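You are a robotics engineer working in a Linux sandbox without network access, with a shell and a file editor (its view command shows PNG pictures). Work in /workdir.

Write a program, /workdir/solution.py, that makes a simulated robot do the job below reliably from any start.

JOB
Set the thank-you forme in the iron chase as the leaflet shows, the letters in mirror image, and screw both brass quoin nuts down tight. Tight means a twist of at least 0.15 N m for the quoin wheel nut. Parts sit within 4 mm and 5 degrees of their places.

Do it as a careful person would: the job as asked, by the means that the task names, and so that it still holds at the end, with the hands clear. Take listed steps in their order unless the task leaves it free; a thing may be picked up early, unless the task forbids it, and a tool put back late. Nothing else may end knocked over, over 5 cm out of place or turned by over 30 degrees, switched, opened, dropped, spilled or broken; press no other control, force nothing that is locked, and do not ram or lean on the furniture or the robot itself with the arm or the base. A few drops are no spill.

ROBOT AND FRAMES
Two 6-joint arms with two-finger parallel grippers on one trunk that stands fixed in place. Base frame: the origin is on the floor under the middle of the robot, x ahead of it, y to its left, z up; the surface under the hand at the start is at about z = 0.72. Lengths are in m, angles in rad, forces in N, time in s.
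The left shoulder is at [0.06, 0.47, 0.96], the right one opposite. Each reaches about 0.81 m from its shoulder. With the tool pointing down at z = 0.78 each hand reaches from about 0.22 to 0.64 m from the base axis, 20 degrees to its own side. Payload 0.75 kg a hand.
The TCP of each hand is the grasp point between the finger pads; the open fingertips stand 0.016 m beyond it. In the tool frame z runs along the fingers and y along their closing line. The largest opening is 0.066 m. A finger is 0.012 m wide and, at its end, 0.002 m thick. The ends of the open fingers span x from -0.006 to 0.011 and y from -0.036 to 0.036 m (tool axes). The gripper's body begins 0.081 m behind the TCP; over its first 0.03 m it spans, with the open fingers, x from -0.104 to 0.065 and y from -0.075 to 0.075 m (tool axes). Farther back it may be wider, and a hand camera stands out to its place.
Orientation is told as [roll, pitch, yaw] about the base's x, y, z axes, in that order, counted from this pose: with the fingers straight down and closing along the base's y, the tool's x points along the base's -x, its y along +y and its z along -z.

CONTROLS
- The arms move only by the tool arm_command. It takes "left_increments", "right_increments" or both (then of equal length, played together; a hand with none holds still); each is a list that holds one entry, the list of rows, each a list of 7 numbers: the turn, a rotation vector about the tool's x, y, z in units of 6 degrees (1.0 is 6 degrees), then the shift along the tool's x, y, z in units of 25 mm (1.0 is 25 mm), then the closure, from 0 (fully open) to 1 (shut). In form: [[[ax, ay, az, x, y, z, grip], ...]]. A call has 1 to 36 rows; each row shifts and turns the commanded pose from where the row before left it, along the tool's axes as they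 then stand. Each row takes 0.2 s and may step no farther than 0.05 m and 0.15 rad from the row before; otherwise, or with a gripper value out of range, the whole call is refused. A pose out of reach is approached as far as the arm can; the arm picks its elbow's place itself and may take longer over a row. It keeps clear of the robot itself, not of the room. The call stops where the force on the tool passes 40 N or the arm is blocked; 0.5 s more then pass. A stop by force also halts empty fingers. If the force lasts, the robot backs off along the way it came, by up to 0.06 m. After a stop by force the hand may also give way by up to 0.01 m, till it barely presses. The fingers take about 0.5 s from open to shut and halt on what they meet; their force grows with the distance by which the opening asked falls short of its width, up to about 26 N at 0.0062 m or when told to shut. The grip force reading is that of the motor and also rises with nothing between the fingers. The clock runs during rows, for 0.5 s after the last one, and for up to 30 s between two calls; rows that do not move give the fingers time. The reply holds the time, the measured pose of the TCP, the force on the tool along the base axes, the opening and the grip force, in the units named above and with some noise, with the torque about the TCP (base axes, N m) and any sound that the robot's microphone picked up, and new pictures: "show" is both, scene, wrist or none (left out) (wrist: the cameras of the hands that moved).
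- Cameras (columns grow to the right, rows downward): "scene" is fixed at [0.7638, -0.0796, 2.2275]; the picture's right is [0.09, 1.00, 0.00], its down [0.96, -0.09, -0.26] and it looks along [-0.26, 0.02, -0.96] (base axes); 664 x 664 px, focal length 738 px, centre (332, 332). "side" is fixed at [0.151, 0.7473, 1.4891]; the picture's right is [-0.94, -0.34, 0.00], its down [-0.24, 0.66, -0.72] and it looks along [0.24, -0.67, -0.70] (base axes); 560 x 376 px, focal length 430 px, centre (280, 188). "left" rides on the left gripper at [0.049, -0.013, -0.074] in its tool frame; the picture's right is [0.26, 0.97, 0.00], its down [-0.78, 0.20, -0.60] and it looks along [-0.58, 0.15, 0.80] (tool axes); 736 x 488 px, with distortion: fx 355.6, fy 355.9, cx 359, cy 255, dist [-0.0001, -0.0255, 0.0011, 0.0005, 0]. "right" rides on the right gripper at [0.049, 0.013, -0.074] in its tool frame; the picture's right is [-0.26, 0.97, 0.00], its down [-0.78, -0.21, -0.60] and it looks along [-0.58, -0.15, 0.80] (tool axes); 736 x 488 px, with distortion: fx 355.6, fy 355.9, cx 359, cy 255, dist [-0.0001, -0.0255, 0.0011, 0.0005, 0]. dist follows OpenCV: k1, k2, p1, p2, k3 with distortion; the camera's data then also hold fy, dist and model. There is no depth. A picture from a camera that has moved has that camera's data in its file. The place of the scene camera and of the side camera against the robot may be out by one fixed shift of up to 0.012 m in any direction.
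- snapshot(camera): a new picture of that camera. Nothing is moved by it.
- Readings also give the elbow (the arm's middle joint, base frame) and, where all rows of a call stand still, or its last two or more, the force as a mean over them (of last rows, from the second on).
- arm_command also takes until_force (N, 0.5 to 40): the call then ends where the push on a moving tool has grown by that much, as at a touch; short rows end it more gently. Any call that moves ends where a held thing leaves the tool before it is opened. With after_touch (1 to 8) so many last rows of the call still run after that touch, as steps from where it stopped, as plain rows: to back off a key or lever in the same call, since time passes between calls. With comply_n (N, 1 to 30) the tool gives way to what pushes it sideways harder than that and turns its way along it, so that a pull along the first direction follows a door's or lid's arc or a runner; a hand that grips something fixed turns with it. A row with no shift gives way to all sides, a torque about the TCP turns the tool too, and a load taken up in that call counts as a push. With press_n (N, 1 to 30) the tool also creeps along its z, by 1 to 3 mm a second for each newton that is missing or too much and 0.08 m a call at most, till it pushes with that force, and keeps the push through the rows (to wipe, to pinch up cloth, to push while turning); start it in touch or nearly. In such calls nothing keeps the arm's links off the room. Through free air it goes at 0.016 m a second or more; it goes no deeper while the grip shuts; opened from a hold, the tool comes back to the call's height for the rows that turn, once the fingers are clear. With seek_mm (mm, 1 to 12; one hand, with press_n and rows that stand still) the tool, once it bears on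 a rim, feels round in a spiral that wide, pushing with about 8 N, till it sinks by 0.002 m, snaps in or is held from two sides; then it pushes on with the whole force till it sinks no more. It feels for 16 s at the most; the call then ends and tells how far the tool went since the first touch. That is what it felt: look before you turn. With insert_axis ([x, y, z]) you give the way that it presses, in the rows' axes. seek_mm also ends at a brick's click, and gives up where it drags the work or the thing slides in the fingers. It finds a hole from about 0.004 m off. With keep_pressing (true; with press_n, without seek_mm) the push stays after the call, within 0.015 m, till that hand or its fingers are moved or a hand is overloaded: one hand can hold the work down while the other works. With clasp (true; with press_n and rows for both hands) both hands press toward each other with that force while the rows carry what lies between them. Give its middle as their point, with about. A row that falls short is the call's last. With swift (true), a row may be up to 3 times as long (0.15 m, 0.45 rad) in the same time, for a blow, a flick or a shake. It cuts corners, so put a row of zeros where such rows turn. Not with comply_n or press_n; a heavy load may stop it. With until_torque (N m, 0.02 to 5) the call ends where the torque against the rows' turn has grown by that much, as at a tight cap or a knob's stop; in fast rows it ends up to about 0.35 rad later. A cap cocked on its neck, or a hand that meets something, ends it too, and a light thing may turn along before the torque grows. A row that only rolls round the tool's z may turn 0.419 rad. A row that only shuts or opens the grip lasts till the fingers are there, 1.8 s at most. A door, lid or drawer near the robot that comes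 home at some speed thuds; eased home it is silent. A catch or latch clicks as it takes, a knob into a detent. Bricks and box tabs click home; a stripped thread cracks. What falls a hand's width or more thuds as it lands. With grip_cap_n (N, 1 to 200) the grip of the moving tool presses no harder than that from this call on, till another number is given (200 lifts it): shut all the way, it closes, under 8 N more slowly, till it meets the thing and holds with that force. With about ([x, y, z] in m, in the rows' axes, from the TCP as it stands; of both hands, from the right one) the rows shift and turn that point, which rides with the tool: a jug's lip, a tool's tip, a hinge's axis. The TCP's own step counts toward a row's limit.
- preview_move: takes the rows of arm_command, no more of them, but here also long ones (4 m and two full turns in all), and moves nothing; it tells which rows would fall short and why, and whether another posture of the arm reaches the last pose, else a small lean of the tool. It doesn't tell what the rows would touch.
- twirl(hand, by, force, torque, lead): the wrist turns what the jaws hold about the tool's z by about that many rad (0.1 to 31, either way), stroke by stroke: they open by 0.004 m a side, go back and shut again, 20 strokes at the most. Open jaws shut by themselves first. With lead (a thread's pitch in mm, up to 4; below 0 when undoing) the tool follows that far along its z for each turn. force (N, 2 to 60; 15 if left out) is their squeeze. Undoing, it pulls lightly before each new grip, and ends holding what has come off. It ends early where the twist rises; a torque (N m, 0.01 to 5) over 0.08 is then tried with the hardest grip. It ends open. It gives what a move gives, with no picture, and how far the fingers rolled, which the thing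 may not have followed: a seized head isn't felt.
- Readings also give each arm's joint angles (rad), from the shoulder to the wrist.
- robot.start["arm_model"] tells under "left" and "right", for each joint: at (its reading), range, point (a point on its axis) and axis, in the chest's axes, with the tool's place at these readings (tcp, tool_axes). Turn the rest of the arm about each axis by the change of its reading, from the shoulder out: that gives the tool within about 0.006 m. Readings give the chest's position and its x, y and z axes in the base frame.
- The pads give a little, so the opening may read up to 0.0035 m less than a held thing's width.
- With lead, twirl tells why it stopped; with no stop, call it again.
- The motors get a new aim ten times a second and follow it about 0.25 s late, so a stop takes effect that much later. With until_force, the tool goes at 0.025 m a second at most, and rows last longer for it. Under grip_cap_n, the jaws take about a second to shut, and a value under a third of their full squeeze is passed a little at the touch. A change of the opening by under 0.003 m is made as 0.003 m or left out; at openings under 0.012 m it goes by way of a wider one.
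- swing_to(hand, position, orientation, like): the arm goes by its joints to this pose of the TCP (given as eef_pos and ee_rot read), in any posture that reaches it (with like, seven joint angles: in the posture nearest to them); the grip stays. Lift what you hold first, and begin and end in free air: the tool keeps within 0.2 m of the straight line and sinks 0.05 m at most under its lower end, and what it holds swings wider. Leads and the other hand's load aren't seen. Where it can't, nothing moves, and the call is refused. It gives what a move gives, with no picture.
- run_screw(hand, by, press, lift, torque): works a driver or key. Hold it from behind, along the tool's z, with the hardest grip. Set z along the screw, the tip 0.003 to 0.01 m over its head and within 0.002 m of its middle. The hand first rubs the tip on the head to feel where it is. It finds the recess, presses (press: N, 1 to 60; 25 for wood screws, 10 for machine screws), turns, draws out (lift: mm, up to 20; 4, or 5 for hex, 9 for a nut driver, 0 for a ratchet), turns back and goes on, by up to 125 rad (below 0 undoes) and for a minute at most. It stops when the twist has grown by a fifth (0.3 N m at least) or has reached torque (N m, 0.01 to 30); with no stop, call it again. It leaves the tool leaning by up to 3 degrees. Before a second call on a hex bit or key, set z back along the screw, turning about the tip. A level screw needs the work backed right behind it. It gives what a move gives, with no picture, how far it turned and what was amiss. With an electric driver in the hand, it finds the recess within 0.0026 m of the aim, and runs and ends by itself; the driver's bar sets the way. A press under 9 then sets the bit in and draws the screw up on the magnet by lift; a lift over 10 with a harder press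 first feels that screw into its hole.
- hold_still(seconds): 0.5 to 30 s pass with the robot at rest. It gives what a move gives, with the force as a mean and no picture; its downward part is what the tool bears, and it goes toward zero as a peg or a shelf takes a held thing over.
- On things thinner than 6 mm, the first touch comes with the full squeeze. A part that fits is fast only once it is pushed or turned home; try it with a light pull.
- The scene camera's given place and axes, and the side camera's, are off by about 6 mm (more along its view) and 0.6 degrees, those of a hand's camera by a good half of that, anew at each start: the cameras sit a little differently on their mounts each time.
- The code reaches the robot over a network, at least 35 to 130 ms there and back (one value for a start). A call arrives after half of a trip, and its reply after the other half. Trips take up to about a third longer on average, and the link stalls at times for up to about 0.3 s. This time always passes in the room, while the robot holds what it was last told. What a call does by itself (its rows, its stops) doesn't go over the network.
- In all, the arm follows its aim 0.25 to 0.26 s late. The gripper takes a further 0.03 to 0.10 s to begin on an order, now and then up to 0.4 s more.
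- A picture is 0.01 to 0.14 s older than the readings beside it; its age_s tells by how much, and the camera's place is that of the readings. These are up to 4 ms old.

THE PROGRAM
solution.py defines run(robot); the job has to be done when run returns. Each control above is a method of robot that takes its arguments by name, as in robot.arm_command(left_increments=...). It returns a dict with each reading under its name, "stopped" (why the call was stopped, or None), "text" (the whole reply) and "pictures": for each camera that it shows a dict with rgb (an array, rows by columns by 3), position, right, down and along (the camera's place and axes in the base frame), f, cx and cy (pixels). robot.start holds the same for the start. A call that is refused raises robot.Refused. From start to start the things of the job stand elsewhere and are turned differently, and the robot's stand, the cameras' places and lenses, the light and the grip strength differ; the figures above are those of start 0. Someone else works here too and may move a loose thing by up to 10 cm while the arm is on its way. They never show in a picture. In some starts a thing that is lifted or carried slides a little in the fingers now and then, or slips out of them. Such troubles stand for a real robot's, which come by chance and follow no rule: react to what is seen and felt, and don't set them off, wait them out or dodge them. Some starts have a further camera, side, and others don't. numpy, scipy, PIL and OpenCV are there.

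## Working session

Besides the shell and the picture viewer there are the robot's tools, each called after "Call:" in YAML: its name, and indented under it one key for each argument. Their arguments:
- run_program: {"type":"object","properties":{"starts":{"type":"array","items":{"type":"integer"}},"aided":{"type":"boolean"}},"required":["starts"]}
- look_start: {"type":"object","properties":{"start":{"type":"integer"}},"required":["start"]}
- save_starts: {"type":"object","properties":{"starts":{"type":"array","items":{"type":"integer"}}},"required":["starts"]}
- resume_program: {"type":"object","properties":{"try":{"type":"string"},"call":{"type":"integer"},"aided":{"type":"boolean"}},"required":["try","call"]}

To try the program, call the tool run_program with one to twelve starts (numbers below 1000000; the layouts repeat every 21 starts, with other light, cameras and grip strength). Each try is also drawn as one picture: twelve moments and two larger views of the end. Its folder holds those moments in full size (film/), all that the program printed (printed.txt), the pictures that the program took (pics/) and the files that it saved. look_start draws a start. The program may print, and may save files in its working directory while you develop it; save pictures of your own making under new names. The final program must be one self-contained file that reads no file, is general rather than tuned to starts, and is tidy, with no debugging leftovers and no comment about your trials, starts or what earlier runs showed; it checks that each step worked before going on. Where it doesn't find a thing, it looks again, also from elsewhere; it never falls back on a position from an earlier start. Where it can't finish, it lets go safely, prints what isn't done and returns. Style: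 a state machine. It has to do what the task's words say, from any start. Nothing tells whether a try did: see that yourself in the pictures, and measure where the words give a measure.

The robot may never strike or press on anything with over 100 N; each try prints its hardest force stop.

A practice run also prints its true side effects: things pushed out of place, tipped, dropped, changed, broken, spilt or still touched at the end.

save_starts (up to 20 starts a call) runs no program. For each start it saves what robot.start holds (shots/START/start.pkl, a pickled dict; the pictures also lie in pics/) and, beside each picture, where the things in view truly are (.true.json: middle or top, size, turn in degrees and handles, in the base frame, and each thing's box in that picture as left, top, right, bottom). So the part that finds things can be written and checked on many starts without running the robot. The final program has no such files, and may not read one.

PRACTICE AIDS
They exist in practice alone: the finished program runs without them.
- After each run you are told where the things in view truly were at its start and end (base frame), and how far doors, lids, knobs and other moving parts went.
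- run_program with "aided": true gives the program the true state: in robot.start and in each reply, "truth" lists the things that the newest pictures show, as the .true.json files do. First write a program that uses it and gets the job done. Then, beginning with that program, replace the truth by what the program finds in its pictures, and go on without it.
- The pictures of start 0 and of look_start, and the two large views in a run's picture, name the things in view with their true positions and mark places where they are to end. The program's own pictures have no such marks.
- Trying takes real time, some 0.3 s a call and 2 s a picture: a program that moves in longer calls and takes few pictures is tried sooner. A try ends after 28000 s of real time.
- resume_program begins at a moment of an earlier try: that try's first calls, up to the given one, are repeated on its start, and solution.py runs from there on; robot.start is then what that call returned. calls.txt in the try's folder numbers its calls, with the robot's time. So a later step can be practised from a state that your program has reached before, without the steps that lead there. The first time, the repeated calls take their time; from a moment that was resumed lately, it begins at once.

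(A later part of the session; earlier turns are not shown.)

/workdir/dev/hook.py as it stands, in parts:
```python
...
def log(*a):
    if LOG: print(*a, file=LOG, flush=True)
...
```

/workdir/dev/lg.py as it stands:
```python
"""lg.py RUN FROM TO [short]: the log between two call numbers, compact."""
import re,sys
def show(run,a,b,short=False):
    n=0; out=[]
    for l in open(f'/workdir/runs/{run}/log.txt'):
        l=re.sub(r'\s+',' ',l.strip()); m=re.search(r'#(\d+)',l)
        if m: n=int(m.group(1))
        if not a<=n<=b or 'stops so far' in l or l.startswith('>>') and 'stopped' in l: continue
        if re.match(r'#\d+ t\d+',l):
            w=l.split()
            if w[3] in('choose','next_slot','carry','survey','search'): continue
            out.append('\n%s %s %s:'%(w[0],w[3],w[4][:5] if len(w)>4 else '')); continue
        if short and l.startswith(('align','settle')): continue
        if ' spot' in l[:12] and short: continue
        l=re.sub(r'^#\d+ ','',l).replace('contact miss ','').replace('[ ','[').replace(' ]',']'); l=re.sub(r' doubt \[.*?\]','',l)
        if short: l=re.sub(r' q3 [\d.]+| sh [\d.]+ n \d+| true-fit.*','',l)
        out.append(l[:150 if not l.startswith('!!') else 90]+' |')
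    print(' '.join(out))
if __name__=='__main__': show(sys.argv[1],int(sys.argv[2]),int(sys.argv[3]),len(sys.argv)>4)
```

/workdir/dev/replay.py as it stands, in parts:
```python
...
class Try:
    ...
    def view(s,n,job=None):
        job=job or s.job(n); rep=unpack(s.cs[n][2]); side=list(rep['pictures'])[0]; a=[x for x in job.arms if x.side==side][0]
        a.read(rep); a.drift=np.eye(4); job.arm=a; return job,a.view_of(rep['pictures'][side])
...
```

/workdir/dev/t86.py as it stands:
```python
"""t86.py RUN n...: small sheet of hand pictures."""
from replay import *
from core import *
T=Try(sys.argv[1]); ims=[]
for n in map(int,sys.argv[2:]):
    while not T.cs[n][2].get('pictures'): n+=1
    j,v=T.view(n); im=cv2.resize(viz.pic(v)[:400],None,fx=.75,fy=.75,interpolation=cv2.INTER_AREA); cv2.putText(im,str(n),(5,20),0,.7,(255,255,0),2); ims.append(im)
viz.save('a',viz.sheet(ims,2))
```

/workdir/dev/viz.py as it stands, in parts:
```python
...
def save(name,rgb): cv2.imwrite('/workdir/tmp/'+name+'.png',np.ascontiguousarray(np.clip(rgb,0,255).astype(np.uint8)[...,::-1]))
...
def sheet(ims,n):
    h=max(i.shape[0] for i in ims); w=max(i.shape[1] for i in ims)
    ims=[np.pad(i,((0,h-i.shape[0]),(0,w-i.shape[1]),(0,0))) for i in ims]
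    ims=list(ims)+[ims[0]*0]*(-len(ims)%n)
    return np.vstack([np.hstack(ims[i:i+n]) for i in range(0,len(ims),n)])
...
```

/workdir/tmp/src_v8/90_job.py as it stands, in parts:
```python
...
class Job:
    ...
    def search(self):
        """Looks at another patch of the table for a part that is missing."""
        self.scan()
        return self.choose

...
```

```bash
cd /workdir/dev; export OMP_NUM_THREADS=1 OPENBLAS_NUM_THREADS=1; python t86.py 026_start119 166 925 934 940; cat ../src/70_room.py ../src/62_tracking.py ../src/85_survey.py
```

```text
# ------------------------------------------------- the room and ways through it

TABLE_TOP = Box(shift(500, 0, TABLE - 50), (2000, 2000, 50))
STAND_FRONT, STAND_FOOT, STAND_TOP = 177.0, 766.0, 838.0
STAND = ([Box(shift(STAND_FRONT - 200, 0, STAND_FOOT), (400, 1400, STAND_TOP - STAND_FOOT))]
         + [Box(shift(x, y, 830), (150, 150, 190)) for x, y, _ in SHOULDERS.values()])
UNDER_STAND = Box(shift(STAND_FRONT - 200, 0, 0), (400, 1400, STAND_TOP))


def find_edge(view):
    """How far to the right a view of the whole table shows it bare."""
    x, y = np.meshgrid(np.arange(380, 760, 4), np.arange(-300, -800, -2), indexing="ij")
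    points = np.stack([x, y, np.full_like(x, TABLE)], -1)
    shades, seen = np.log(view.colours(points) + 10), view.sees(points)
    shades -= np.median(shades[y > -SURE_TABLE], 0)
    bare = seen & (np.ptp(shades, axis=-1) < 0.12) & (np.abs(shades[..., 1]) < 0.5)
    return y[0, (bare.sum(0) < np.maximum(seen.sum(0) / 4, 5)) & (y[0] < -SURE_TABLE)].max(initial=y.min())


def clearance(points, boxes, most=40.0):
    """The least distance of each set of points (last but one axis) from the boxes, up to most."""
    least = np.full(points.shape[:-2], float(most))
    middles = np.einsum("...ij->...j", points) / points.shape[-2]
    radii = length(points - middles[..., None, :]).max(-1)
    for box in boxes:
        near = box.distance(middles.reshape(-1, 3)).reshape(radii.shape) - radii < least
        if near.any():
            least[near] = np.minimum(least[near], box.distance(points[near]).min(-1))
    return least


class Room:
    """What is known to stand on the table."""

    def __init__(self):
        self.chase = None
        self.leaflet = leaflet_box(shift(560, 0, TABLE), 1600)
        self.edge = -SURE_TABLE
        self.loose = []
        self.placed = {}
        self.taken = []
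        self.tried = []

    def walls(self):
        thick = (OUTSIDE[0] - INSIDE[0]) / 2
        x, y = (np.array(INSIDE) + thick) / 2
        return ([Box(self.chase @ shift(side * x, 0, 0), (thick, OUTSIDE[1], WALL)) for side in (1, -1)]
                + [Box(self.chase @ shift(0, side * y, 0), (OUTSIDE[0], thick, WALL)) for side in (1, -1)])

    def studs(self):
        return [Box(self.chase @ shift(*stud, 0), STUD) for stud in STUDS]

    def bed(self):
        return Box(raised(self.chase, TABLE - BED), (*PLATE, BED - TABLE))

    def counter(self):
        """The counter beside the table's right edge, and the trays on it."""
        return [Box(shift(700, self.edge - gap - 200, TABLE), (1000, 400, high)) for gap, high in ((0, 72), (30, 108))]

    def on_bed(self, thing):
        return self.bed().distance(origin(thing.pose)[None])[0] < 1

    def boxes(self, *left_out):
        return [thing.box for thing in self.loose + list(self.placed.values()) if thing not in left_out]

    def supports(self):
        """What a part may come to lie on."""
        return [self.bed()] + self.walls() + self.studs() + self.boxes()

    def blockers(self, *left_out):
        """What may hide a thing."""
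        return STAND + [self.leaflet] + ([] if self.chase is None else self.walls() + self.studs()) + self.boxes(*left_out)

    def obstacles(self, *left_out):
        """What a part has to keep clear of."""
        return self.blockers(*left_out) + self.counter()

    def hazards(self, *left_out):
        """What a hand that comes from above has to keep clear of."""
        return self.obstacles(*left_out) + [self.bed(), UNDER_STAND]

    def distrust(self, hands):
        """A cost for hand poses that are much like those that have failed."""
        return sum(6 * np.exp(-(length(tip_of(hands) - tip_of(tried)) / 30) ** 2
                              - 10 * (3 - (hands[..., :3, :3] * tried[:3, :3]).sum((-1, -2)))) for tried in self.tried)

    def forget(self, thing):
        self.loose = [other for other in self.loose if other is not thing]
        self.placed = {slot: other for slot, other in self.placed.items() if other is not thing}

    def credits(self, new):
        """Whether a find is to be believed. On the bed it has to show well: the sides of set type look like letters."""
        outdone = any(old.kind is not new.kind and old.score > new.score + 0.1 and old.overlaps(new) for old in self.loose)
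        return not outdone and (new.score > 0.55 or not self.on_bed(new))

    def spot(self, view):
        """Brings the loose things up to date with a view; gives its spotter and what it found."""
        spotter = Spotter(view, self.blockers(*self.loose))
        spotter.match_table(self.edge)
        found = [new for new in spotter.things(self.bed()) if self.credits(new)]
        self.loose = found + [old for old in self.loose
                              if not any(old.overlaps(new) for new in found) and not spotter.misses(old, self.bed())]
        self.edge = min([self.edge] + [thing.box.surface(50)[:, 1].min() - 10 for thing in found if thing.score > 0.6])
        return spotter, found

    def retrieve(self, view, fallen):
        """The best match for a part that has come to rest near this pose, on the table or on what stands there."""
        kind, supports = fallen.kind, self.supports()
        alike = [thing for thing in self.loose + list(self.placed.values()) if thing.kind.tint == kind.tint]
        Spotter(view, self.blockers()).match_table(self.edge)
        best = Thing(kind, fallen.pose)
        for floor in (TABLE, TABLE + 13, TABLE + 26):
            spotter = Spotter(view, STAND + [self.leaflet], floor)
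            for rough, margin in itertools.product(spotter.candidates(kind), (1, 4)):
                pose = rough.pose
                if length(origin(pose - fallen.pose)[:2]) > 130:
                    continue
                for reaches in ((14, 10, 7), (7, 5, 4)):
                    for _ in range(2):
                        rest = resting(kind, pose, supports, margin)
                        pose = along_sight(view, kind, frame(rest[:3, :3], origin(pose)), origin(rest)[2])
                    found = fit_pose([view], kind.shape, pose, [kind.size[0] / 25 + 2, 4, 0.5, 0.01, 0.005, 0.08 * bool(kind.period)],
                                     reaches, supports)
                    pose = found.pose
                thing = spotter.rated(kind, found)
                thing.score -= 0.5 * any(thing.coincides(other, view) for other in alike)
                best = max(best, thing, key=lambda match: match.score)
        return best

    def route(self, arm, end):
        """The lowest clear way to a pose: up, across and down. On its way a stretched arm may dip."""
        points, boxes = arm.extent(), self.obstacles(arm.load) + [TABLE_TOP]
        start, best = arm.pose, None
        haste = min(1, length(origin(end - start)[:2]) / 80)
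        heights = tip_of(start)[2], tip_of(end)[2]
        detours = sorted(itertools.product(range(0, 260, 12), (0, -50, 50, -120)), key=lambda way: way[0] + abs(way[1]) / 3)
        for rise, bulge in detours:
            first, last = (raised(pose, max(0, min(heights) + rise - z)) for pose, z in zip((start, end), heights))
            across = sweep(arm.side, first, last, np.linspace(0, 1, 40), bulge)
            if arm.slack(across)[1:-1].min() < min(0.01, arm.slack(start)):
                continue
            wanted = np.minimum(10, 3 + 0.25 * np.minimum(*(length(origin(across - pose)) for pose in (start, end))))
            dips = haste * np.interp(arm.joints_for(across)[:, 2], [0.7, 1.5], [20, 6])
            spare = (clearance(moved(raised(across, -dips), points), boxes, 12) - wanted).min()
            if best is None or spare > best[0] + 0.5:
                best = spare, first, last, bulge
            if spare >= 0:
                break
        if best is None:
            raise Setback("no way to the pose")
        _, first, last, bulge = best
        legs = [sweep(arm.side, first, last, eased(first, last, 22 if arm.load else 30), bulge)]
        if origin(first - start)[2] > 1:
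            legs.insert(0, straight(start, first, eased(start, first, 20)))
        if origin(last - end)[2] > 1:
            legs.append(straight(last, end, eased(last, end, 20)))
        return np.concatenate(legs)

    def viewpoint(self, arm, sights, distance, facing=None, slant=0.0):
        """A pose from which the arm's camera has these points in clear view, from about that slant.

        Facing tells how far the hand is turned from pointing away from its shoulder; left out, it turns little.
        """
        target = sights.mean(0)
        away = np.arctan2(*(target - SHOULDERS[arm.side])[1::-1])
        turns = span(2.4, 0.3) if facing is None else facing + span(0.25, 0.25)
        yaw, lean, roll, far = grid(away + turns, span(0.9, 0.1), span(0.6, 0.15), [1.0, 1.2, 1.5])
        poses = hand_pose(0, 0, 0, yaw, lean, roll)
        camera = poses @ arm.mount
        ray = camera[:, :3, :3] @ [0, -0.34, 0.94]
        poses[:, :3, 3] += target - ray * (distance * far)[:, None] - origin(camera)
        cost = (np.arccos(-ray[:, 2]) - slant) ** 2 + 0.3 * roll ** 2 + 0.5 * (far - 1)
        cost += 0.02 * wrap(yaw - heading(arm.pose)) ** 2 * (facing is None)
        poses, cost = (values[arm.slack(poses) > 0.08] for values in (poses, cost))
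        cost += 1 - arm.blank.sees(moved(inverse(poses), sights)).mean(1)
        cost += 3 * (STAND[0].crossed(origin(poses @ arm.mount), sights) < 1).mean(1)
        for pose in poses[np.argsort(cost)[:300]]:
            placed = moved(pose, hand_points(FULL_OPENING))
            if placed[:, 2].min() > TABLE + 45 and clearance(placed[None], self.obstacles())[0] > 18:
                return pose
        return None
def find_near(view, thing, reach, blockers):
    """Fits a thing that lies within reach of its last known pose."""
    kind = thing.kind
    outline = visible_outline(view, kind.shape, thing.pose, blockers)
    swing = reach / kind.size[0] * 1.5 * bool(kind.period)
    x, y, yaw = grid(span(reach, 1.2), span(reach, 1.2), span(swing, 2.5 / kind.size[0]))
    poses = thing.pose @ level(x, y, 0, yaw)
    scores = -0.002 * (np.hypot(x, y) + np.abs(yaw) * kind.size[0] / 2)
    if len(outline.points):
        scores += edge_scores(view, outline, poses, 1.0)
    spread = [2, 2, 0.2, 0, 0, 3 / kind.size[0] * bool(kind.period)]
    return fit_pose([view], kind.shape, poses[scores.argmax()], spread, (7, 5, 4), blockers)


def find_in_hand(view, arm, standing=False):
    """Fits the load. While it stands, its height is known; in the air it may have slid down or been pushed about."""
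    tip = level(*tip_of(arm.pose), heading(arm.pose))
    held = inverse(tip) @ arm.pose @ arm.in_hand

    def fitted(spread, reaches, sunk=0.0, pivot=0.0):
        return fit([view], lambda eye: arm.load.kind.shape(eye, whole=True),
                   lambda values: [tip @ turn(1, pivot) @ twist(values) @ held],
                   np.array(spread), reaches, np.array([0, 0, -sunk, 0, 0, 0]))

    def best(fits):
        return max(fits, key=lambda found: found.matched)

    if standing:
        near = fitted([1.5, 0.5, 0.3, 0.005, 0.005, 0.015], (8, 5, 4, 4))
    else:
        near = best(fitted([0.2, 0.3, 1.5, 0.005, 0.03, 0.008], (5, 4, 4), sunk) for sunk in (0, 2.5, 5))
    pivots = [0.0] if standing or near.share > 0.7 else span(0.75, 0.15)
    far = best(fitted([2, 0.7, 1.5, 0.015, 0.04, 0.02], (22, 15, 10, 7, 5, 4), pivot=pivot) for pivot in pivots)
    return far if far.matched > 1.15 * near.matched and far.share > 0.7 else near


def centred(in_hand, grip):
    """A part's pose in the hand once the fingers have shut on it, which takes up any error across them."""
    error = untwist(in_hand @ grip)
    return twist(error * [1, 0, 1, 0, 1, 0]) @ inverse(grip)


def find_on_stud(view, seat):
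    """Fits a nut that is somewhere on the stud over this seat."""
    return max((fit_pose([view], NUT.shape, raised(seat, height), [0.6, 0.6, 2, 0, 0, 0], (8, 5, 4))
                for height in (0, 3, 6, 9)), key=lambda found: found.matched)
# ---------------------------------------------------------- searching the table

class Coverage:
    """The spots on the table that the arms can reach, and which of them a search has yet to see."""
    DISTANCES = (290, 215, 250)
    FACINGS = (0.0, 1.2, -1.2)
    SLIVER = 11
    NEAR = 140

    def __init__(self, near, left_out):
        x, y = grid(np.r_[150, np.arange(205, 800, 30)], span(690, 30))
        spots = np.c_[x, y, np.full_like(y, TABLE + 14)]
        reach = np.min([length((spots - shoulder)[:, :2]) for shoulder in SHOULDERS.values()], 0)
        self.spots = spots[(reach < 730) & (clearance(spots[:, None], left_out) > 30)
                           & ((x > STAND_FRONT) | (length(spots - near) < self.NEAR))]
        self.neighbours = length(self.spots[:, None] - self.spots) < 125
        self.unseen = np.ones(len(self.spots), bool)
        self.near, self.round = near, 0

    def next_spots(self, side):
        """A patch of unseen spots: a large one, near the place of interest and on this arm's side of the table."""
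        gains, far = self.gains(), length(self.spots - self.near)
        costs = (far / 120 - np.sqrt(gains) / 2 + 10 * (gains < self.SLIVER) * (far > self.NEAR)
                 + 3 * (self.spots[:, 1] * SHOULDERS[side][1] < 0))
        first = np.where(self.unseen, costs, np.inf).argmin()
        best = np.where(self.neighbours[first], gains - length(self.spots - self.spots[first]) / 30, -np.inf).argmax()
        patch = self.spots[self.neighbours[best] & self.unseen]
        self.unseen &= length(self.spots - self.spots[first]) > 35
        return patch

    def tick_off(self, spotter):
        around = [spotter.clear(self.spots + offset) for offset in np.c_[circle(44, 4), np.zeros(4)]]
        self.unseen &= ~np.all(around, 0)

    def gains(self):
        """How many unseen spots lie round each spot."""
        return (self.neighbours & self.unseen).sum(1)

    def roughly_done(self):
        return not (self.gains()[self.unseen] >= self.SLIVER).any()

    def goes_on(self, rounds):
        """Whether there is more to see in so many rounds over the table."""
        if not self.unseen.any() and self.round + 1 < rounds:
            self.unseen[:] = True
            self.round += 1
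        return self.unseen.any() and self.round < rounds
```

View /workdir/tmp/a.png

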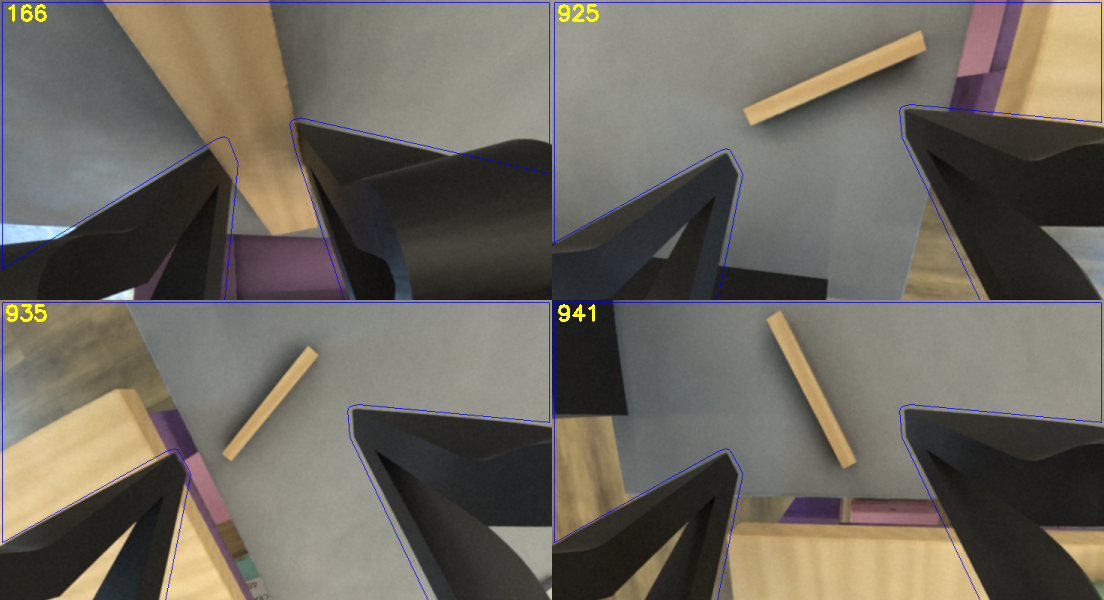

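```bash
cd /workdir/dev; cat > t95.py <<'E'
"""rise of the fingertips in pushes; openings by kind"""
import re,glob,sys,collections,numpy as np
P=collections.defaultdict(list); O=collections.defaultdict(list)
num=r'(-?[\d.]+)'
for f in sorted(sum([glob.glob('/workdir/runs/%s_start*/log.txt'%r) for r in sys.argv[1:]],[])):
    kind=None; cur=None; slotn=collections.Counter()
    for l in open(f):
        l=re.sub(r'\s+',' ',l.strip()).replace('[ ','[').replace(' ]',']')
        m=re.match(r'#(\d+) t\d+ \S+ (\w+) (\w+)',l)
        if m: kind=m.group(3); st=m.group(2); n=m.group(1); cur=None; continue
        m=re.search(r'push dir (\S+) gaps \[(\S+) (\S+)\] (\w+) tilt (\d+) open (\d+)',l)
        if m: cur=[m.groups(),[]]; continue
        m=re.search(r'contact miss \[(\S+) (\S+) (\S+)\]',l)
        if m and cur:
            cur[1].append([float(x) for x in m.groups()])
            if len(cur[1])>=2: cur.append(0)
            g=cur[0]; key=(kind if kind in('narrow','reglet','wide') else 'block',abs(int(g[0])),g[3])
            if len(cur[1])==1: P[key].append((f[14:26],n,cur[1],g))
        m=re.search(r'in hand .* open ([\d.]+)',l)
        if m: O[kind].append(float(m.group(1)))
for k in sorted(P):
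    r=np.array([c[-2][2]-c[-3][2] for _,_,c,_ in P[k] if len(c)>=3]); z=np.array([c[-2][2] for _,_,c,_ in P[k] if len(c)>=3])
    if len(r): print(k,len(r),'rise',np.percentile(r,[0,10,50,90,100]).round(1),'end z',np.percentile(z,[0,50,90,100]).round(1))
for k in ('narrow','reglet','wide','quoin','nut'): print(k,len(O[k]),np.percentile(O[k],[0,1,5,50,95,99,100]).round(1))
E
python t95.py 024 025 026; grep -m3 -n "t[0-9]" ../runs/026_start120/log.txt | head -5
```

```text
('block', 0, 'left') 116 rise [-4.2 -2.4 -1.1  0.4  2.4] end z [-4.1 -1.3  0.   1.4]
('block', 0, 'right') 146 rise [-4.7 -2.9 -1.4 -0.1  2. ] end z [-4.9 -1.5 -0.3  1.4]
('block', 1, 'left') 28 rise [-3.9 -2.5 -0.9  0.5  2.7] end z [-4.1 -1.2  1.1  2. ]
('block', 1, 'right') 23 rise [-3.7 -2.4 -0.9  1.2  1.6] end z [-4.1 -1.5  0.3  0.7]
('block', 89, 'left') 9 rise [1.1 2.1 5.  7.3 7.9] end z [2.3 3.6 5.1 6.5]
('block', 89, 'right') 23 rise [-5.2 -3.3 -2.1  0.5  1.4] end z [-3.8 -2.1 -0.9 -0.3]
('block', 90, 'left') 34 rise [1.2 2.6 4.7 5.9 8.2] end z [0.1 3.4 4.8 5.5]
('block', 90, 'right') 193 rise [-3.8 -2.8 -1.5 -0.1  1.2] end z [-4.8 -1.7 -0.4  0.9]
('block', 91, 'right') 12 rise [-4.3 -3.2 -2.2 -0.7 -0.5] end z [-4.3 -1.8 -1.4 -0.7]
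('narrow', 0, 'left') 24 rise [-2.4 -1.7 -0.4  0.6  1.2] end z [-4.  -0.8  0.8  1.2]
('narrow', 0, 'right') 32 rise [-3.  -2.3 -1.2 -0.1  0.5] end z [-3.3 -1.4  0.1  1.4]
('narrow', 1, 'left') 2 rise [-1.5 -1.4 -1.  -0.7 -0.6] end z [-2.4 -1.1 -0.1  0.2]
('narrow', 1, 'right') 8 rise [-2.3 -2.3 -1.2 -0.2  0.3] end z [-2.7 -0.8  0.3  0.4]
('narrow', 89, 'left') 2 rise [2.3 2.6 3.7 4.8 5.1] end z [1.5 2.2 2.8 2.9]
('narrow', 89, 'right') 4 rise [-2.5 -2.4 -1.8  0.   0.7] end z [-2.7 -2.2 -1.3 -1. ]
('narrow', 90, 'left') 28 rise [-0.4  1.2  3.4  6.   7.3] end z [0.2 2.3 4.5 5.8]
('narrow', 90, 'right') 36 rise [-4.3 -3.6 -2.  -0.5  3.5] end z [-4.5 -2.  -0.6  0.2]
('narrow', 91, 'right') 3 rise [-1.1 -0.9 -0.1  0.7  0.9] end z [-1.6 -0.2 -0.1 -0.1]
('reglet', 0, 'left') 5 rise [-2.9 -2.6 -1.6 -0.1  0.7] end z [-2.9 -2.6 -1.5 -1.1]
('reglet', 0, 'right') 27 rise [-3.6 -2.6 -1.4 -0.3  1. ] end z [-3.3 -2.  -0.5  0.6]
('reglet', 1, 'left') 1 rise [-1.7 -1.7 -1.7 -1.7 -1.7] end z [-0.4 -0.4 -0.4 -0.4]
('reglet', 1, 'right') 3 rise [-2.9 -2.6 -1.3 -1.  -0.9] end z [-3.8 -1.9 -1.5 -1.4]
('reglet', 89, 'right') 3 rise [-3.4 -2.9 -1.1  0.2  0.5] end z [-5.  -2.5 -1.8 -1.6]
('reglet', 90, 'left') 1 rise [3.5 3.5 3.5 3.5 3.5] end z [2.8 2.8 2.8 2.8]
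('reglet', 90, 'right') 18 rise [-3.3 -3.  -1.  -0.2  0.4] end z [-3.8 -1.6  0.1  0.9]
('reglet', 91, 'right') 1 rise [-2.9 -2.9 -2.9 -2.9 -2.9] end z [-3.7 -3.7 -3.7 -3.7]
('wide', 0, 'left') 7 rise [-3.7 -2.9 -1.8 -0.6 -0.1] end z [-3.7 -1.9 -0.1 -0.1]
('wide', 0, 'right') 71 rise [-5.3 -3.1 -1.9 -0.7  0.8] end z [-4.6 -2.2 -1.1  1.7]
('wide', 1, 'left') 1 rise [0.9 0.9 0.9 0.9 0.9] end z [-2.6 -2.6 -2.6 -2.6]
('wide', 1, 'right') 16 rise [-2.9 -2.4 -1.2  0.3  1.9] end z [-3.9 -1.8 -0.5  0. ]
('wide', 89, 'right') 5 rise [-2.1 -1.9 -1.6 -0.6 -0.5] end z [-2.3 -1.4 -0.8 -0.5]
('wide', 90, 'left') 3 rise [2.1 2.2 2.7 4.2 4.6] end z [1.4 2.2 2.9 3.1]
('wide', 90, 'right') 53 rise [-3.5 -2.5 -1.2  0.3  1. ] end z [-4.2 -1.2 -0.1  0.4]
('wide', 91, 'right') 3 rise [-1.6 -1.6 -1.5 -1.  -0.9] end z [-3.2 -2.6 -2.1 -2. ]
narrow 244 [12.8 12.8 14.7 14.8 15.  15.1 15.2]
reglet 86 [10.7 10.7 10.7 10.9 11.1 12.9 12.9]
wide 371 [25.7 25.7 25.7 25.9 26.1 26.2 26.6]
quoin 199 [25.3 25.3 25.4 25.5 25.8 25.9 27.3]
nut 241 [22.2 22.2 22.3 22.6 22.9 23.  23. ]
1:#0 t0 cpu1 prepare narrow furniture
2:#5 t10 cpu6 calibrate narrow furniture
3:#49 t105 cpu13 survey narrow furniture
```

```bash
cd /workdir/dev; cat >> t95.py <<'E'
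print()
for k in sorted(P):
    if k[1]>80 and k[2]=='left' and k[0] in('narrow',):
        for f,n,c,g in P[k]:
            if len(c)>=3: print(f[-6:],n,'gaps',g[1],g[2],'tilt',g[4],'open',g[5],'start',c[-3],'end',c[-2])
E
python t95.py 025 026 | tail -27; grep -n "def straight" -A5 ../src/20_kinematics.py; sed -n 1,60p hook.py | cut -c1-220
```

```text
('wide', 90, 'right') 42 rise [-3.5 -2.5 -1.2  0.4  1. ] end z [-4.2 -1.2 -0.1  0.4]
('wide', 91, 'right') 2 rise [-1.6 -1.6 -1.6 -1.5 -1.5] end z [-2.6 -2.3 -2.1 -2. ]
narrow 184 [14.7 14.7 14.7 14.8 15.  15.1 15.2]
reglet 78 [10.7 10.7 10.7 10.9 11.1 11.1 11.1]
wide 156 [25.7 25.7 25.7 25.9 26.1 26.3 26.6]
quoin 199 [25.3 25.3 25.4 25.5 25.8 25.9 27.3]
nut 241 [22.2 22.2 22.3 22.6 22.9 23.  23. ]

art104 165 gaps 4.4 11.9 tilt 24 open 0 start [-2.1, 0.0, -0.8] end [-0.6, -3.1, 1.5]
art117 143 gaps 5.1 13.3 tilt 0 open 56 start [-0.9, 1.4, -2.2] end [-0.7, -4.0, 2.9]
art100 152 gaps 8.3 13.5 tilt 21 open 56 start [1.1, -0.0, 1.6] end [0.4, -1.9, 4.9]
art103 148 gaps 4.1 13.8 tilt 21 open 56 start [-1.8, -0.2, -1.8] end [0.1, -3.7, 4.0]
art103 208 gaps 0.1 2.3 tilt 21 open 56 start [-1.0, 0.0, -0.6] end [-0.0, -3.3, 2.4]
art108 141 gaps 4.6 11.8 tilt 7 open 56 start [0.8, -0.7, 0.6] end [-1.3, -4.3, 0.2]
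art108 834 gaps 6.5 10.5 tilt 14 open 56 start [1.0, 0.6, -2.5] end [0.2, -3.7, 1.4]
art110 151 gaps 4.2 11.2 tilt 0 open 56 start [-0.7, 1.2, -1.1] end [-0.3, -3.7, 3.4]
art111 137 gaps 5.7 7.3 tilt 21 open 56 start [0.9, 0.5, 1.2] end [-0.7, -3.8, 2.9]
art113 140 gaps 6.3 13.6 tilt 7 open 56 start [0.9, -0.5, 0.8] end [-2.3, -4.1, 1.7]
art114 141 gaps 6.7 12.8 tilt 21 open 56 start [0.1, -0.3, -1.9] end [-1.0, -4.1, 1.8]
art116 141 gaps 5. 13.9 tilt 0 open 56 start [2.2, -1.7, -0.5] end [-0.5, -4.6, 0.8]
art116 158 gaps -0.3 1.9 tilt 0 open 56 start [-1.4, 2.0, -4.3] end [-1.7, -6.9, 1.0]
art118 136 gaps 4.9 13.8 tilt 0 open 56 start [1.0, -1.2, 0.4] end [-0.2, -4.3, 1.7]
art120 157 gaps 6.1 10.8 tilt 21 open 56 start [-1.4, 0.6, -1.6] end [-1.1, -3.9, 2.3]
art120 173 gaps -0.7 5. tilt 21 open 56 start [-2.3, 0.7, -3.1] end [-0.5, -5.2, 4.2]
art121 145 gaps 8.8 13.6 tilt 21 open 56 start [-0.2, -1.4, 0.6] end [1.0, -3.2, 4.0]
art121 163 gaps -0.6 2.6 tilt 21 open 56 start [0.2, -0.9, -0.6] end [-0.3, -5.3, 2.7]
art121 182 gaps -0.3 3.2 tilt 21 open 56 start [-0.3, 0.5, -1.6] end [-1.2, -6.3, 4.2]
73:def straight(start, end, steps):
74-    """Poses from start to end with the tool on a straight line."""
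75-    change = untwist(inverse(start) @ end)
76-    return np.array([start @ twist(change * step) for step in steps])
import pickle, time, traceback, io, zlib, base64
np.set_printoptions(precision=1, suppress=True, linewidth=200)


class Recorder:
    """Development aid: keeps every reply so that a try can be replayed."""
    def __init__(self, robot):
        self.robot, self.start, self.Refused = robot, robot.start, robot.Refused
        self.file = open('calls.pkl', 'wb'); self.n = 0; self.truth = {}; self.last = robot.start
        self.keep('start', {}, robot.start)
    def keep(self, name, args, reply):
        r = dict(reply) if isinstance(reply, dict) else reply
        if isinstance(r, dict) and 'time_s' in r: self.last = reply
        if isinstance(r, dict) and name != 'start':
            for l in r.get('text', '').split('\n'):
                if l and l != 'taken' and not l.startswith(('left_', 'right_', 'left joints', 'right joints', 'time', 'chest', 'truth', 'stops so far')): log('   >> #%d' % self.n, l[:200])
        if isinstance(r, dict) and r.get('pictures'):
            r['pictures'] = {k: dict(p, rgb=cv2.imencode('.png', p['rgb'])[1]) for k, p in r['pictures'].items()}
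        pickle.dump((name, args, r), self.file); self.file.flush()
    def __getattr__(self, name):
        def call(**args):
            self.n += 1
            try: reply = getattr(self.robot, name)(**args)
            except self.Refused as e:
                self.keep(name, args, str(e)); raise
            self.keep(name, args, reply)
            return reply
        return call


def freeze(job, extra=None):
    class P(pickle.Pickler):
        def persistent_id(s, o):
            if o is job.robot: return 'robot'
            if isinstance(o, Kind): return o.name
            if isinstance(o, np.ndarray) and o.ndim == 3 and o.shape[0] > 300 and o.shape[2] == 3: return 'none'
            if isinstance(o, Calibration): return 'none'
            if isinstance(o, type) and globals().get(o.__name__) is o: return 'class ' + o.__name__
    f = io.BytesIO(); P(f).dump(({k: v for k, v in vars(job).items() if not callable(v)}, extra)); return zlib.compress(f.getvalue())


def thaw(blob, robot):
    class U(pickle.Unpickler):
        def persistent_load(s, k):
            if k.startswith('class '): return globals()[k[6:]]
            return robot if k == 'robot' else None if k == 'none' else [x for x in KINDS if x.name == k][0]
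    d, extra = U(io.BytesIO(zlib.decompress(blob))).load(); job = Job(robot); vars(job).update(d)
    for k, v in vars(Room()).items(): vars(job.room).setdefault(k, v)
    for a in job.arms: vars(a).setdefault('table_colour', np.full(3, np.log(130)))
    return job, extra


LOG = None
def log(*a):
    if LOG: print(*a, file=LOG, flush=True)
def xyw(P): return '%.1f %.1f %.1f %.1fd' % (*origin(P), np.degrees(heading(P)))
def tilt_of(P): return round(float(np.degrees(np.arccos(min(1, abs(P[2, 2]))))))


def instrument(job):
```

```bash
cd /workdir/dev; python lg.py 026_start117 262 300 | cut -c1-900; echo; python lg.py 026_start113 878 905 | cut -c1-1200;
```

```text
spot quo:0.87 N:0.73 edge -590 | 
#263 grasp N: plan awk 1.1 left tilt 19 tip [-0. -1.4 8.] w 42 gap [9.1 4.9] 509.4 58.4 726.0 -0.6d | near N sh 0.92 n 94 moved [-0.2 -0.1 -0.1 -0. 0. 0.2] | settle 1.7 -> 1.7 in 0 | [-0.3 1.4 -0.4] F [-4.3 4.4 3.4] tq -0.05 op 53.7 q3 1.75 | settle 1.5 -> 1.5 in 0 | in hand sh 0.75 n 102 [-0.6 -0. -0.1 -0.1 0.1 0.1] open 40.8 | in hand sh 0.74 n 100 [0. -0. -0. -0. 0. -0.] open 40.8 | 
#274 set_down N: in hand sh 0.71 n 97 [-0. 0. 0.1 0. -0.1 0.] open 40.8 | align [-0.7 -0.2 -0.1] | settle 2.7 -> 1.3 in 1 | [1. 0. 0.7] F [-13.6 10.3 5.9] tq -0.01 op 40.8 q3 0.91 | !! #279 set_down: stopped in row 1 (left hand): the force on the tool passed its limit at  | 
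#279 recover N: !! #281 recover: the N is not where it was | 
#281 recover N: 
#284 retrieve N: retrieve 0.65 [511.1 58.9 725.9] [-0.1 0.1 -0.6] flat | retrieve 0.69 [511.2 58.7 725.9] [0. 0. -0.6] flat | retrieve 0.63 [511.4 59. 726.] [-0. 0. -0.5] flat | 
#294 adopt N: 
#294 nudge N: align [-0.3 0.2 0.2] | near N sh 0.94 n 96 moved [-0.2 0.2 -0. 0. 0. 0.1] | push dir -1 gaps [7.4 4.5] left tilt 9 open 0 stroke 16.4 | settle 3.1 -> 0.9 in 1 | [1.2 -1.2 2.3] F [-6.4 6.3 3.6] tq 0.05 op 0.0 q3 1.04 |

near nut sh 0.92 n 44 moved [0.2 0.1 -0.2 -0. -0. -0.] | settle 2.4 -> 2.4 in 0 | [-2.3 0.8 -0.2] F [-7.8 -0.4 3.5] tq 0.07 op 35.8 q3 1.52 | settle 2.4 -> 1.8 in 1 | in hand sh 1.00 n 36 [0.5 -0. -0.1 0. 0. 0.] open 22.4 | in hand sh 1.00 n 36 [0.1 0. -0.2 0. 0.1 0.] open 22.4 | 
#888 start_nut nut: in hand sh 0.89 n 34 [0.1 0.1 -0.2 0. 0.5 0.] open 22.4 | settle 3.2 -> 0.9 in 1 | !! #892 start_nut: stopped in row 4 (left hand): the force on the tool passed its limit at | 
#892 recover nut: 
#896 start_nut nut: in hand sh 0.84 n 31 [0.2 -0.2 0.7 0. 1.5 -0.] open 22.4 | settle 1.3 -> 1.3 in 0 | [-0.9 -0. 3.9] F [-3.9 6.5 10.5] tq 0.02 op 22.4 q3 0.96 | [-0.4 0.3 3.9] F [-8.3 11.1 6.8] tq -0.02 op 22.4 q3 0.95 | [-0.4 0.4 -6.5] F [3.8 -6. -16.3] tq -0.04 op 22.4 q3 0.94 | [-0.2 0.2 0.3] F [-1. 1.5 -1.9] tq 0.09 op 22.2 q3 0.94 | held True | 
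#904 screw nut: stroke right 30 tilt 0 |
```

```bash
cd /workdir/dev; python lg.py 026_start122 90 135 s| cut -c1-500; echo; python lg.py 026_start122 455 490 s | cut -c1-500; echo; python lg.py 026_start122 985 1075 s | cut -c1-700
```

```text
#96 inspect narro: 
#99 grasp narro: plan awk 1.6 right tilt 19 tip [-25.4 0. 3.1] w 16 gap [7.1 11.9] 482.4 3.7 726.0 -0.5d | near narrow furniture moved [0. 1.2 0. 0. 0. -1.] | !! #102 grasp: the part does not show under the hand | 
#102 recover narro: 
#105 inspect narro: 
#111 grasp narro: plan awk 1.6 right tilt 19 tip [-25.4 0. 3.1] w 16 gap [7.1 11.9] 482.4 3.7 726.0 -0.5d | near narrow furniture moved [-1.2 -0.1 0. 0. -0. -0.2] | !! #115 grasp: the part does not show under the hand | 
#115 recover narro: 
#118 review narro: 
#122 inspect narro: 
#125 grasp narro: plan awk 1.6 right tilt 19 tip [-25.4 0. 3.1] w 16 gap [7.1 11.9] 482.4 3.7 726.0 -0.5d | near narrow furniture moved [-0. 0.2 -0. 0. 0. 0.1] | [-0.4 -0.7 0.7] F [-4. 0.6 4.2] tq 0.08 op 27.9 | in hand [0.8 0.5 -0.1 -0. 0.2 -0.4] open 14.9 | in hand [0. 0. -0. -0. 0.1 0.] open 14.9 |

[-1. 1.7 -1.6] F [-7.7 5.6 3.2] tq 0.04 op 0.0 | [1.9 -1.3 3.1] F [10.2 -8.2 -5.1] tq 0.03 op 0.0 | [-1.4 0.8 -2.4] F [-8. 6.7 3.2] tq -0.03 op 0.0 | 
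#460 inspect T: 
#463 grasp T: plan NONE | push dir 87 gaps [0.7 15.] left tilt 14 open 0 stroke 20.0 | 
#463 shove T: [-0.9 0.9 -0.9] F [-2.3 1.2 3.3] tq -0.03 op 0.0 | [1.4 -2.1 2.5] F [10.1 -8. -6.] tq 0.06 op 0.0 | [-0.8 1.3 -0.5] F [-7.8 5.9 3.] tq 0.02 op 0.0 | 
#469 inspect T: 
#472 grasp T: plan NONE | !! #472 grasp: no way to take it | 
#472 recover T: 
#475 inspect T: 
#478 grasp T: plan NONE | push dir 87 gaps [0.7 15.] left tilt 7 open 0 stroke 20.0 | 
#478 shove T: [0.5 0.6 1.2] F [-2.4 2. 3.9] tq 0.02 op 0.0 | [1.2 -2.9 3.6] F [9.6 -6.7 -4.6] tq 0.07 op 0.0 | [-1. -1.6 -0.8] F [-7.4 5.4 3.2] tq -0.07 op 0.0 | 
#484 inspect T: 
#487 grasp T: plan NONE | push dir 86 gaps [0.9 15.] left tilt 7 open 0 stroke 20.0 | 
#487 shove T: [0.2 -0.6 0.6] F [-3.3 2.1 3.] tq 0.04 op 0.0 |

[-0.8 0.3 -1.6] F [-15.9 -5.2 4.] tq -0.00 op 55.6 | [3.3 3. 6.] F [15.1 4.6 -5.2] tq 0.06 op 55.6 | [-1.2 1. -1.2] F [-12.4 -4.2 3.2] tq -0.08 op 55.6 | 
#989 inspect quoin: 
#992 grasp quoin: plan awk 5.9 right tilt 13 tip [0.9 0. 7.6] w 26 skew 6 17 staged 279.0 -160.0 720.0 112.5d | near quoin moved [-0.1 -0.9 -0.1 0. 0. -0.2] | [0.4 0.7 0.5] F [-14.7 -5.6 3.3] tq 0.00 op 46.6 | in hand [2.2 -0.3 -0.6 -1. 0. -5.2] open 26.5 | in hand [1. 0. -0.8 0.6 8.2 3.] open 25.8 | !! #1002 grasp: the part has turned in the fingers | 
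#1002 recover quoin: 
#1007 stage quoin: in hand [-0. 0. 0.1 0. 0.1 0.1] open 25.8 | [0.1 2.2 1.4] F [-0.4 0.2 2.2] tq 0.07 op 25.8 | 
#1011 inspect quoin: 
#1014 grasp quoin: plan awk 0.0 right tilt 0 tip [0. 0. 6.5] w 26 gap [0. 0.] 474.2 -166.5 734.5 -0.5d | near quoin moved [0.1 0.3 0. -0. 0. -0.1] | [0.4 1.6 0.9] F [-0.3 -1.5 3.7] tq 0.03 op 37.8 | in hand [-0.2 0.1 -0.2 -0. 0.1 -0.1] open 25.6 | in hand [0. -0. -0.2 -0. -0. 0.] open 25.6 | 
#1025 seat_quoin quoin: in hand [-0. 0. 0.1 -0.1 0.1 -0.] open 25.6 | [-0.8 -1. -2.8] F [-6.5 -4.8 0.2] tq -0.06 op 25.6 | 
#1031 sink_quoin quoin: [-1. -1.3 -2.4] F [4.5 2.1 -9.] tq 0.02 op 25.6 | [1. 0.2 -0.6] F [-0.9 0.1 2.] tq 0.06 op 25.6 | in hand [-0.1 0. 0.2 -0.1 -0.2 0.] open 25.6 | 
#1036 check_quoin quoin: near quoin moved [0.3 -0.9 0.1 -0. -0. -0.] | 
#1038 inspect nut: 
#1042 grasp nut: plan awk 0.0 left tilt 0 tip [0. 0. 1.5] w 24 staged 279.0 0.0 720.0 -0.0d | near nut moved [0.6 -0.2 -0.1 -0. 0. -0.] | [0.3 0.1 -0.1] F [-1.3 0.2 4.4] tq -0.01 op 35.9 | in hand [0.2 -0. -0. -0. 0.1 0.] open 22.5 | !! #1050 grasp: stopped in row 7 (left hand): the held thing left the tool; the commanded  | 
#1050 recover nut: !! #1052 recover: the nut is not where it was | 
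#1052 recover nut: 
#1055 retrieve nut: retrieve 0.90 [312.3 286.7 719.8] [0.2 -0. 0.] flat | 
#1058 inspect nut: 
#1061 grasp nut: plan awk 0.0 left tilt 0 tip [0. 0. 1.5] w 24 staged 311.0 0.0 720.0 -0.0d | near nut moved [-0.5 -0.1 -0.1 -0. -0. -0.] | [-0.6 0.2 0.7] F [-3.6 1.9 3.7] tq 0.05 op 35.9 | in hand [-0.5 -0. -0.2 -0. 0. 0.] open 22.5 | in hand [0.2 0.1 -0.5 -0. -1. -0.] open 22.5 | 
#1072 stage nut: in hand [0.1 0. -0.2 0. -0.5 -0.] open 22.5 | [0.3 -0.7 0.6] F [-4.7 9.3 7.3] tq 0.00 op 22.5 |
```

```bash
cd /workdir/dev; export OMP_NUM_THREADS=1 OPENBLAS_NUM_THREADS=1; grep -h "near " ../runs/026_start122/log.txt | sed -n 1,3p | cut -c1-150;  python lg.py 026_start121 238 256 | cut -c1-300; cat > t96.py <<'E'
"""t96.py RUN:n ...: small sheet of hand pictures from several runs."""
from replay import *
from core import *
ims=[]; Ts={}
for a in sys.argv[1:]:
    r,n=a.split(':'); n=int(n); T=Ts.setdefault(r,None) or Try(r); Ts[r]=T
    while not T.cs[n][2].get('pictures'): n+=1
    j,v=T.view(n); im=cv2.resize(viz.pic(v)[:400],None,fx=.75,fy=.75,interpolation=cv2.INTER_AREA); cv2.putText(im,r[-3:]+' '+str(n),(5,20),0,.7,(255,255,0),2); ims.append(im)
viz.save('a',viz.sheet(ims,2))
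E
python t96.py 026_start120:113 026_start121:244 026_start122:101 026_start122:114 026_start122:462 026_start122:471
```

```text
   #102 near narrow furniture sh 0.00 n 0 moved [ 0.   1.2  0.   0.   0.  -1. ] doubt [2.  2.  0.2] 
   #115 near narrow furniture sh 0.89 n 48 moved [-1.2 -0.1  0.   0.  -0.  -0.2] doubt [2.  0.1 0.2] 
   #128 near narrow furniture sh 1.00 n 54 moved [-0.   0.2 -0.   0.   0.   0.1] doubt [0.6 0.1 0.2] 
spot K:0.82 nut:0.80 nut:0.77 H:0.64 hea:0.63 edge -633 | 
#242 grasp K: plan awk 3.0 left tilt 32 tip [2.5 0. 8.] w 27 gap [6.9 9.] 564.7 43.0 726.0 0.4d | near K sh 0.01 n 1 moved [1.7 6. -0. -0. 0. 4.5] | !! #245 grasp: the part does not show under the hand | 
#245 recover K: 
#248 inspect K: spot K:0.78 T:0.65 U:0.57 edge -633 | 
#251 grasp K: plan awk 0.5 left tilt 6 tip [0. 0.4 8.] w 42 staged 279.0 180.0 720.0 45.0d | near K sh 0.94 n 82 moved [-0.3 -0.6 0. 0. -0. 0.3] | settle 0.6 -> 0.6 in 0 | [-0.1 -1. -0.5] F [-3. 5.1 3.8] tq -0.06 op 54.0 q3 1.83 | settle 1.1 -> 1.1 in 0 |
```

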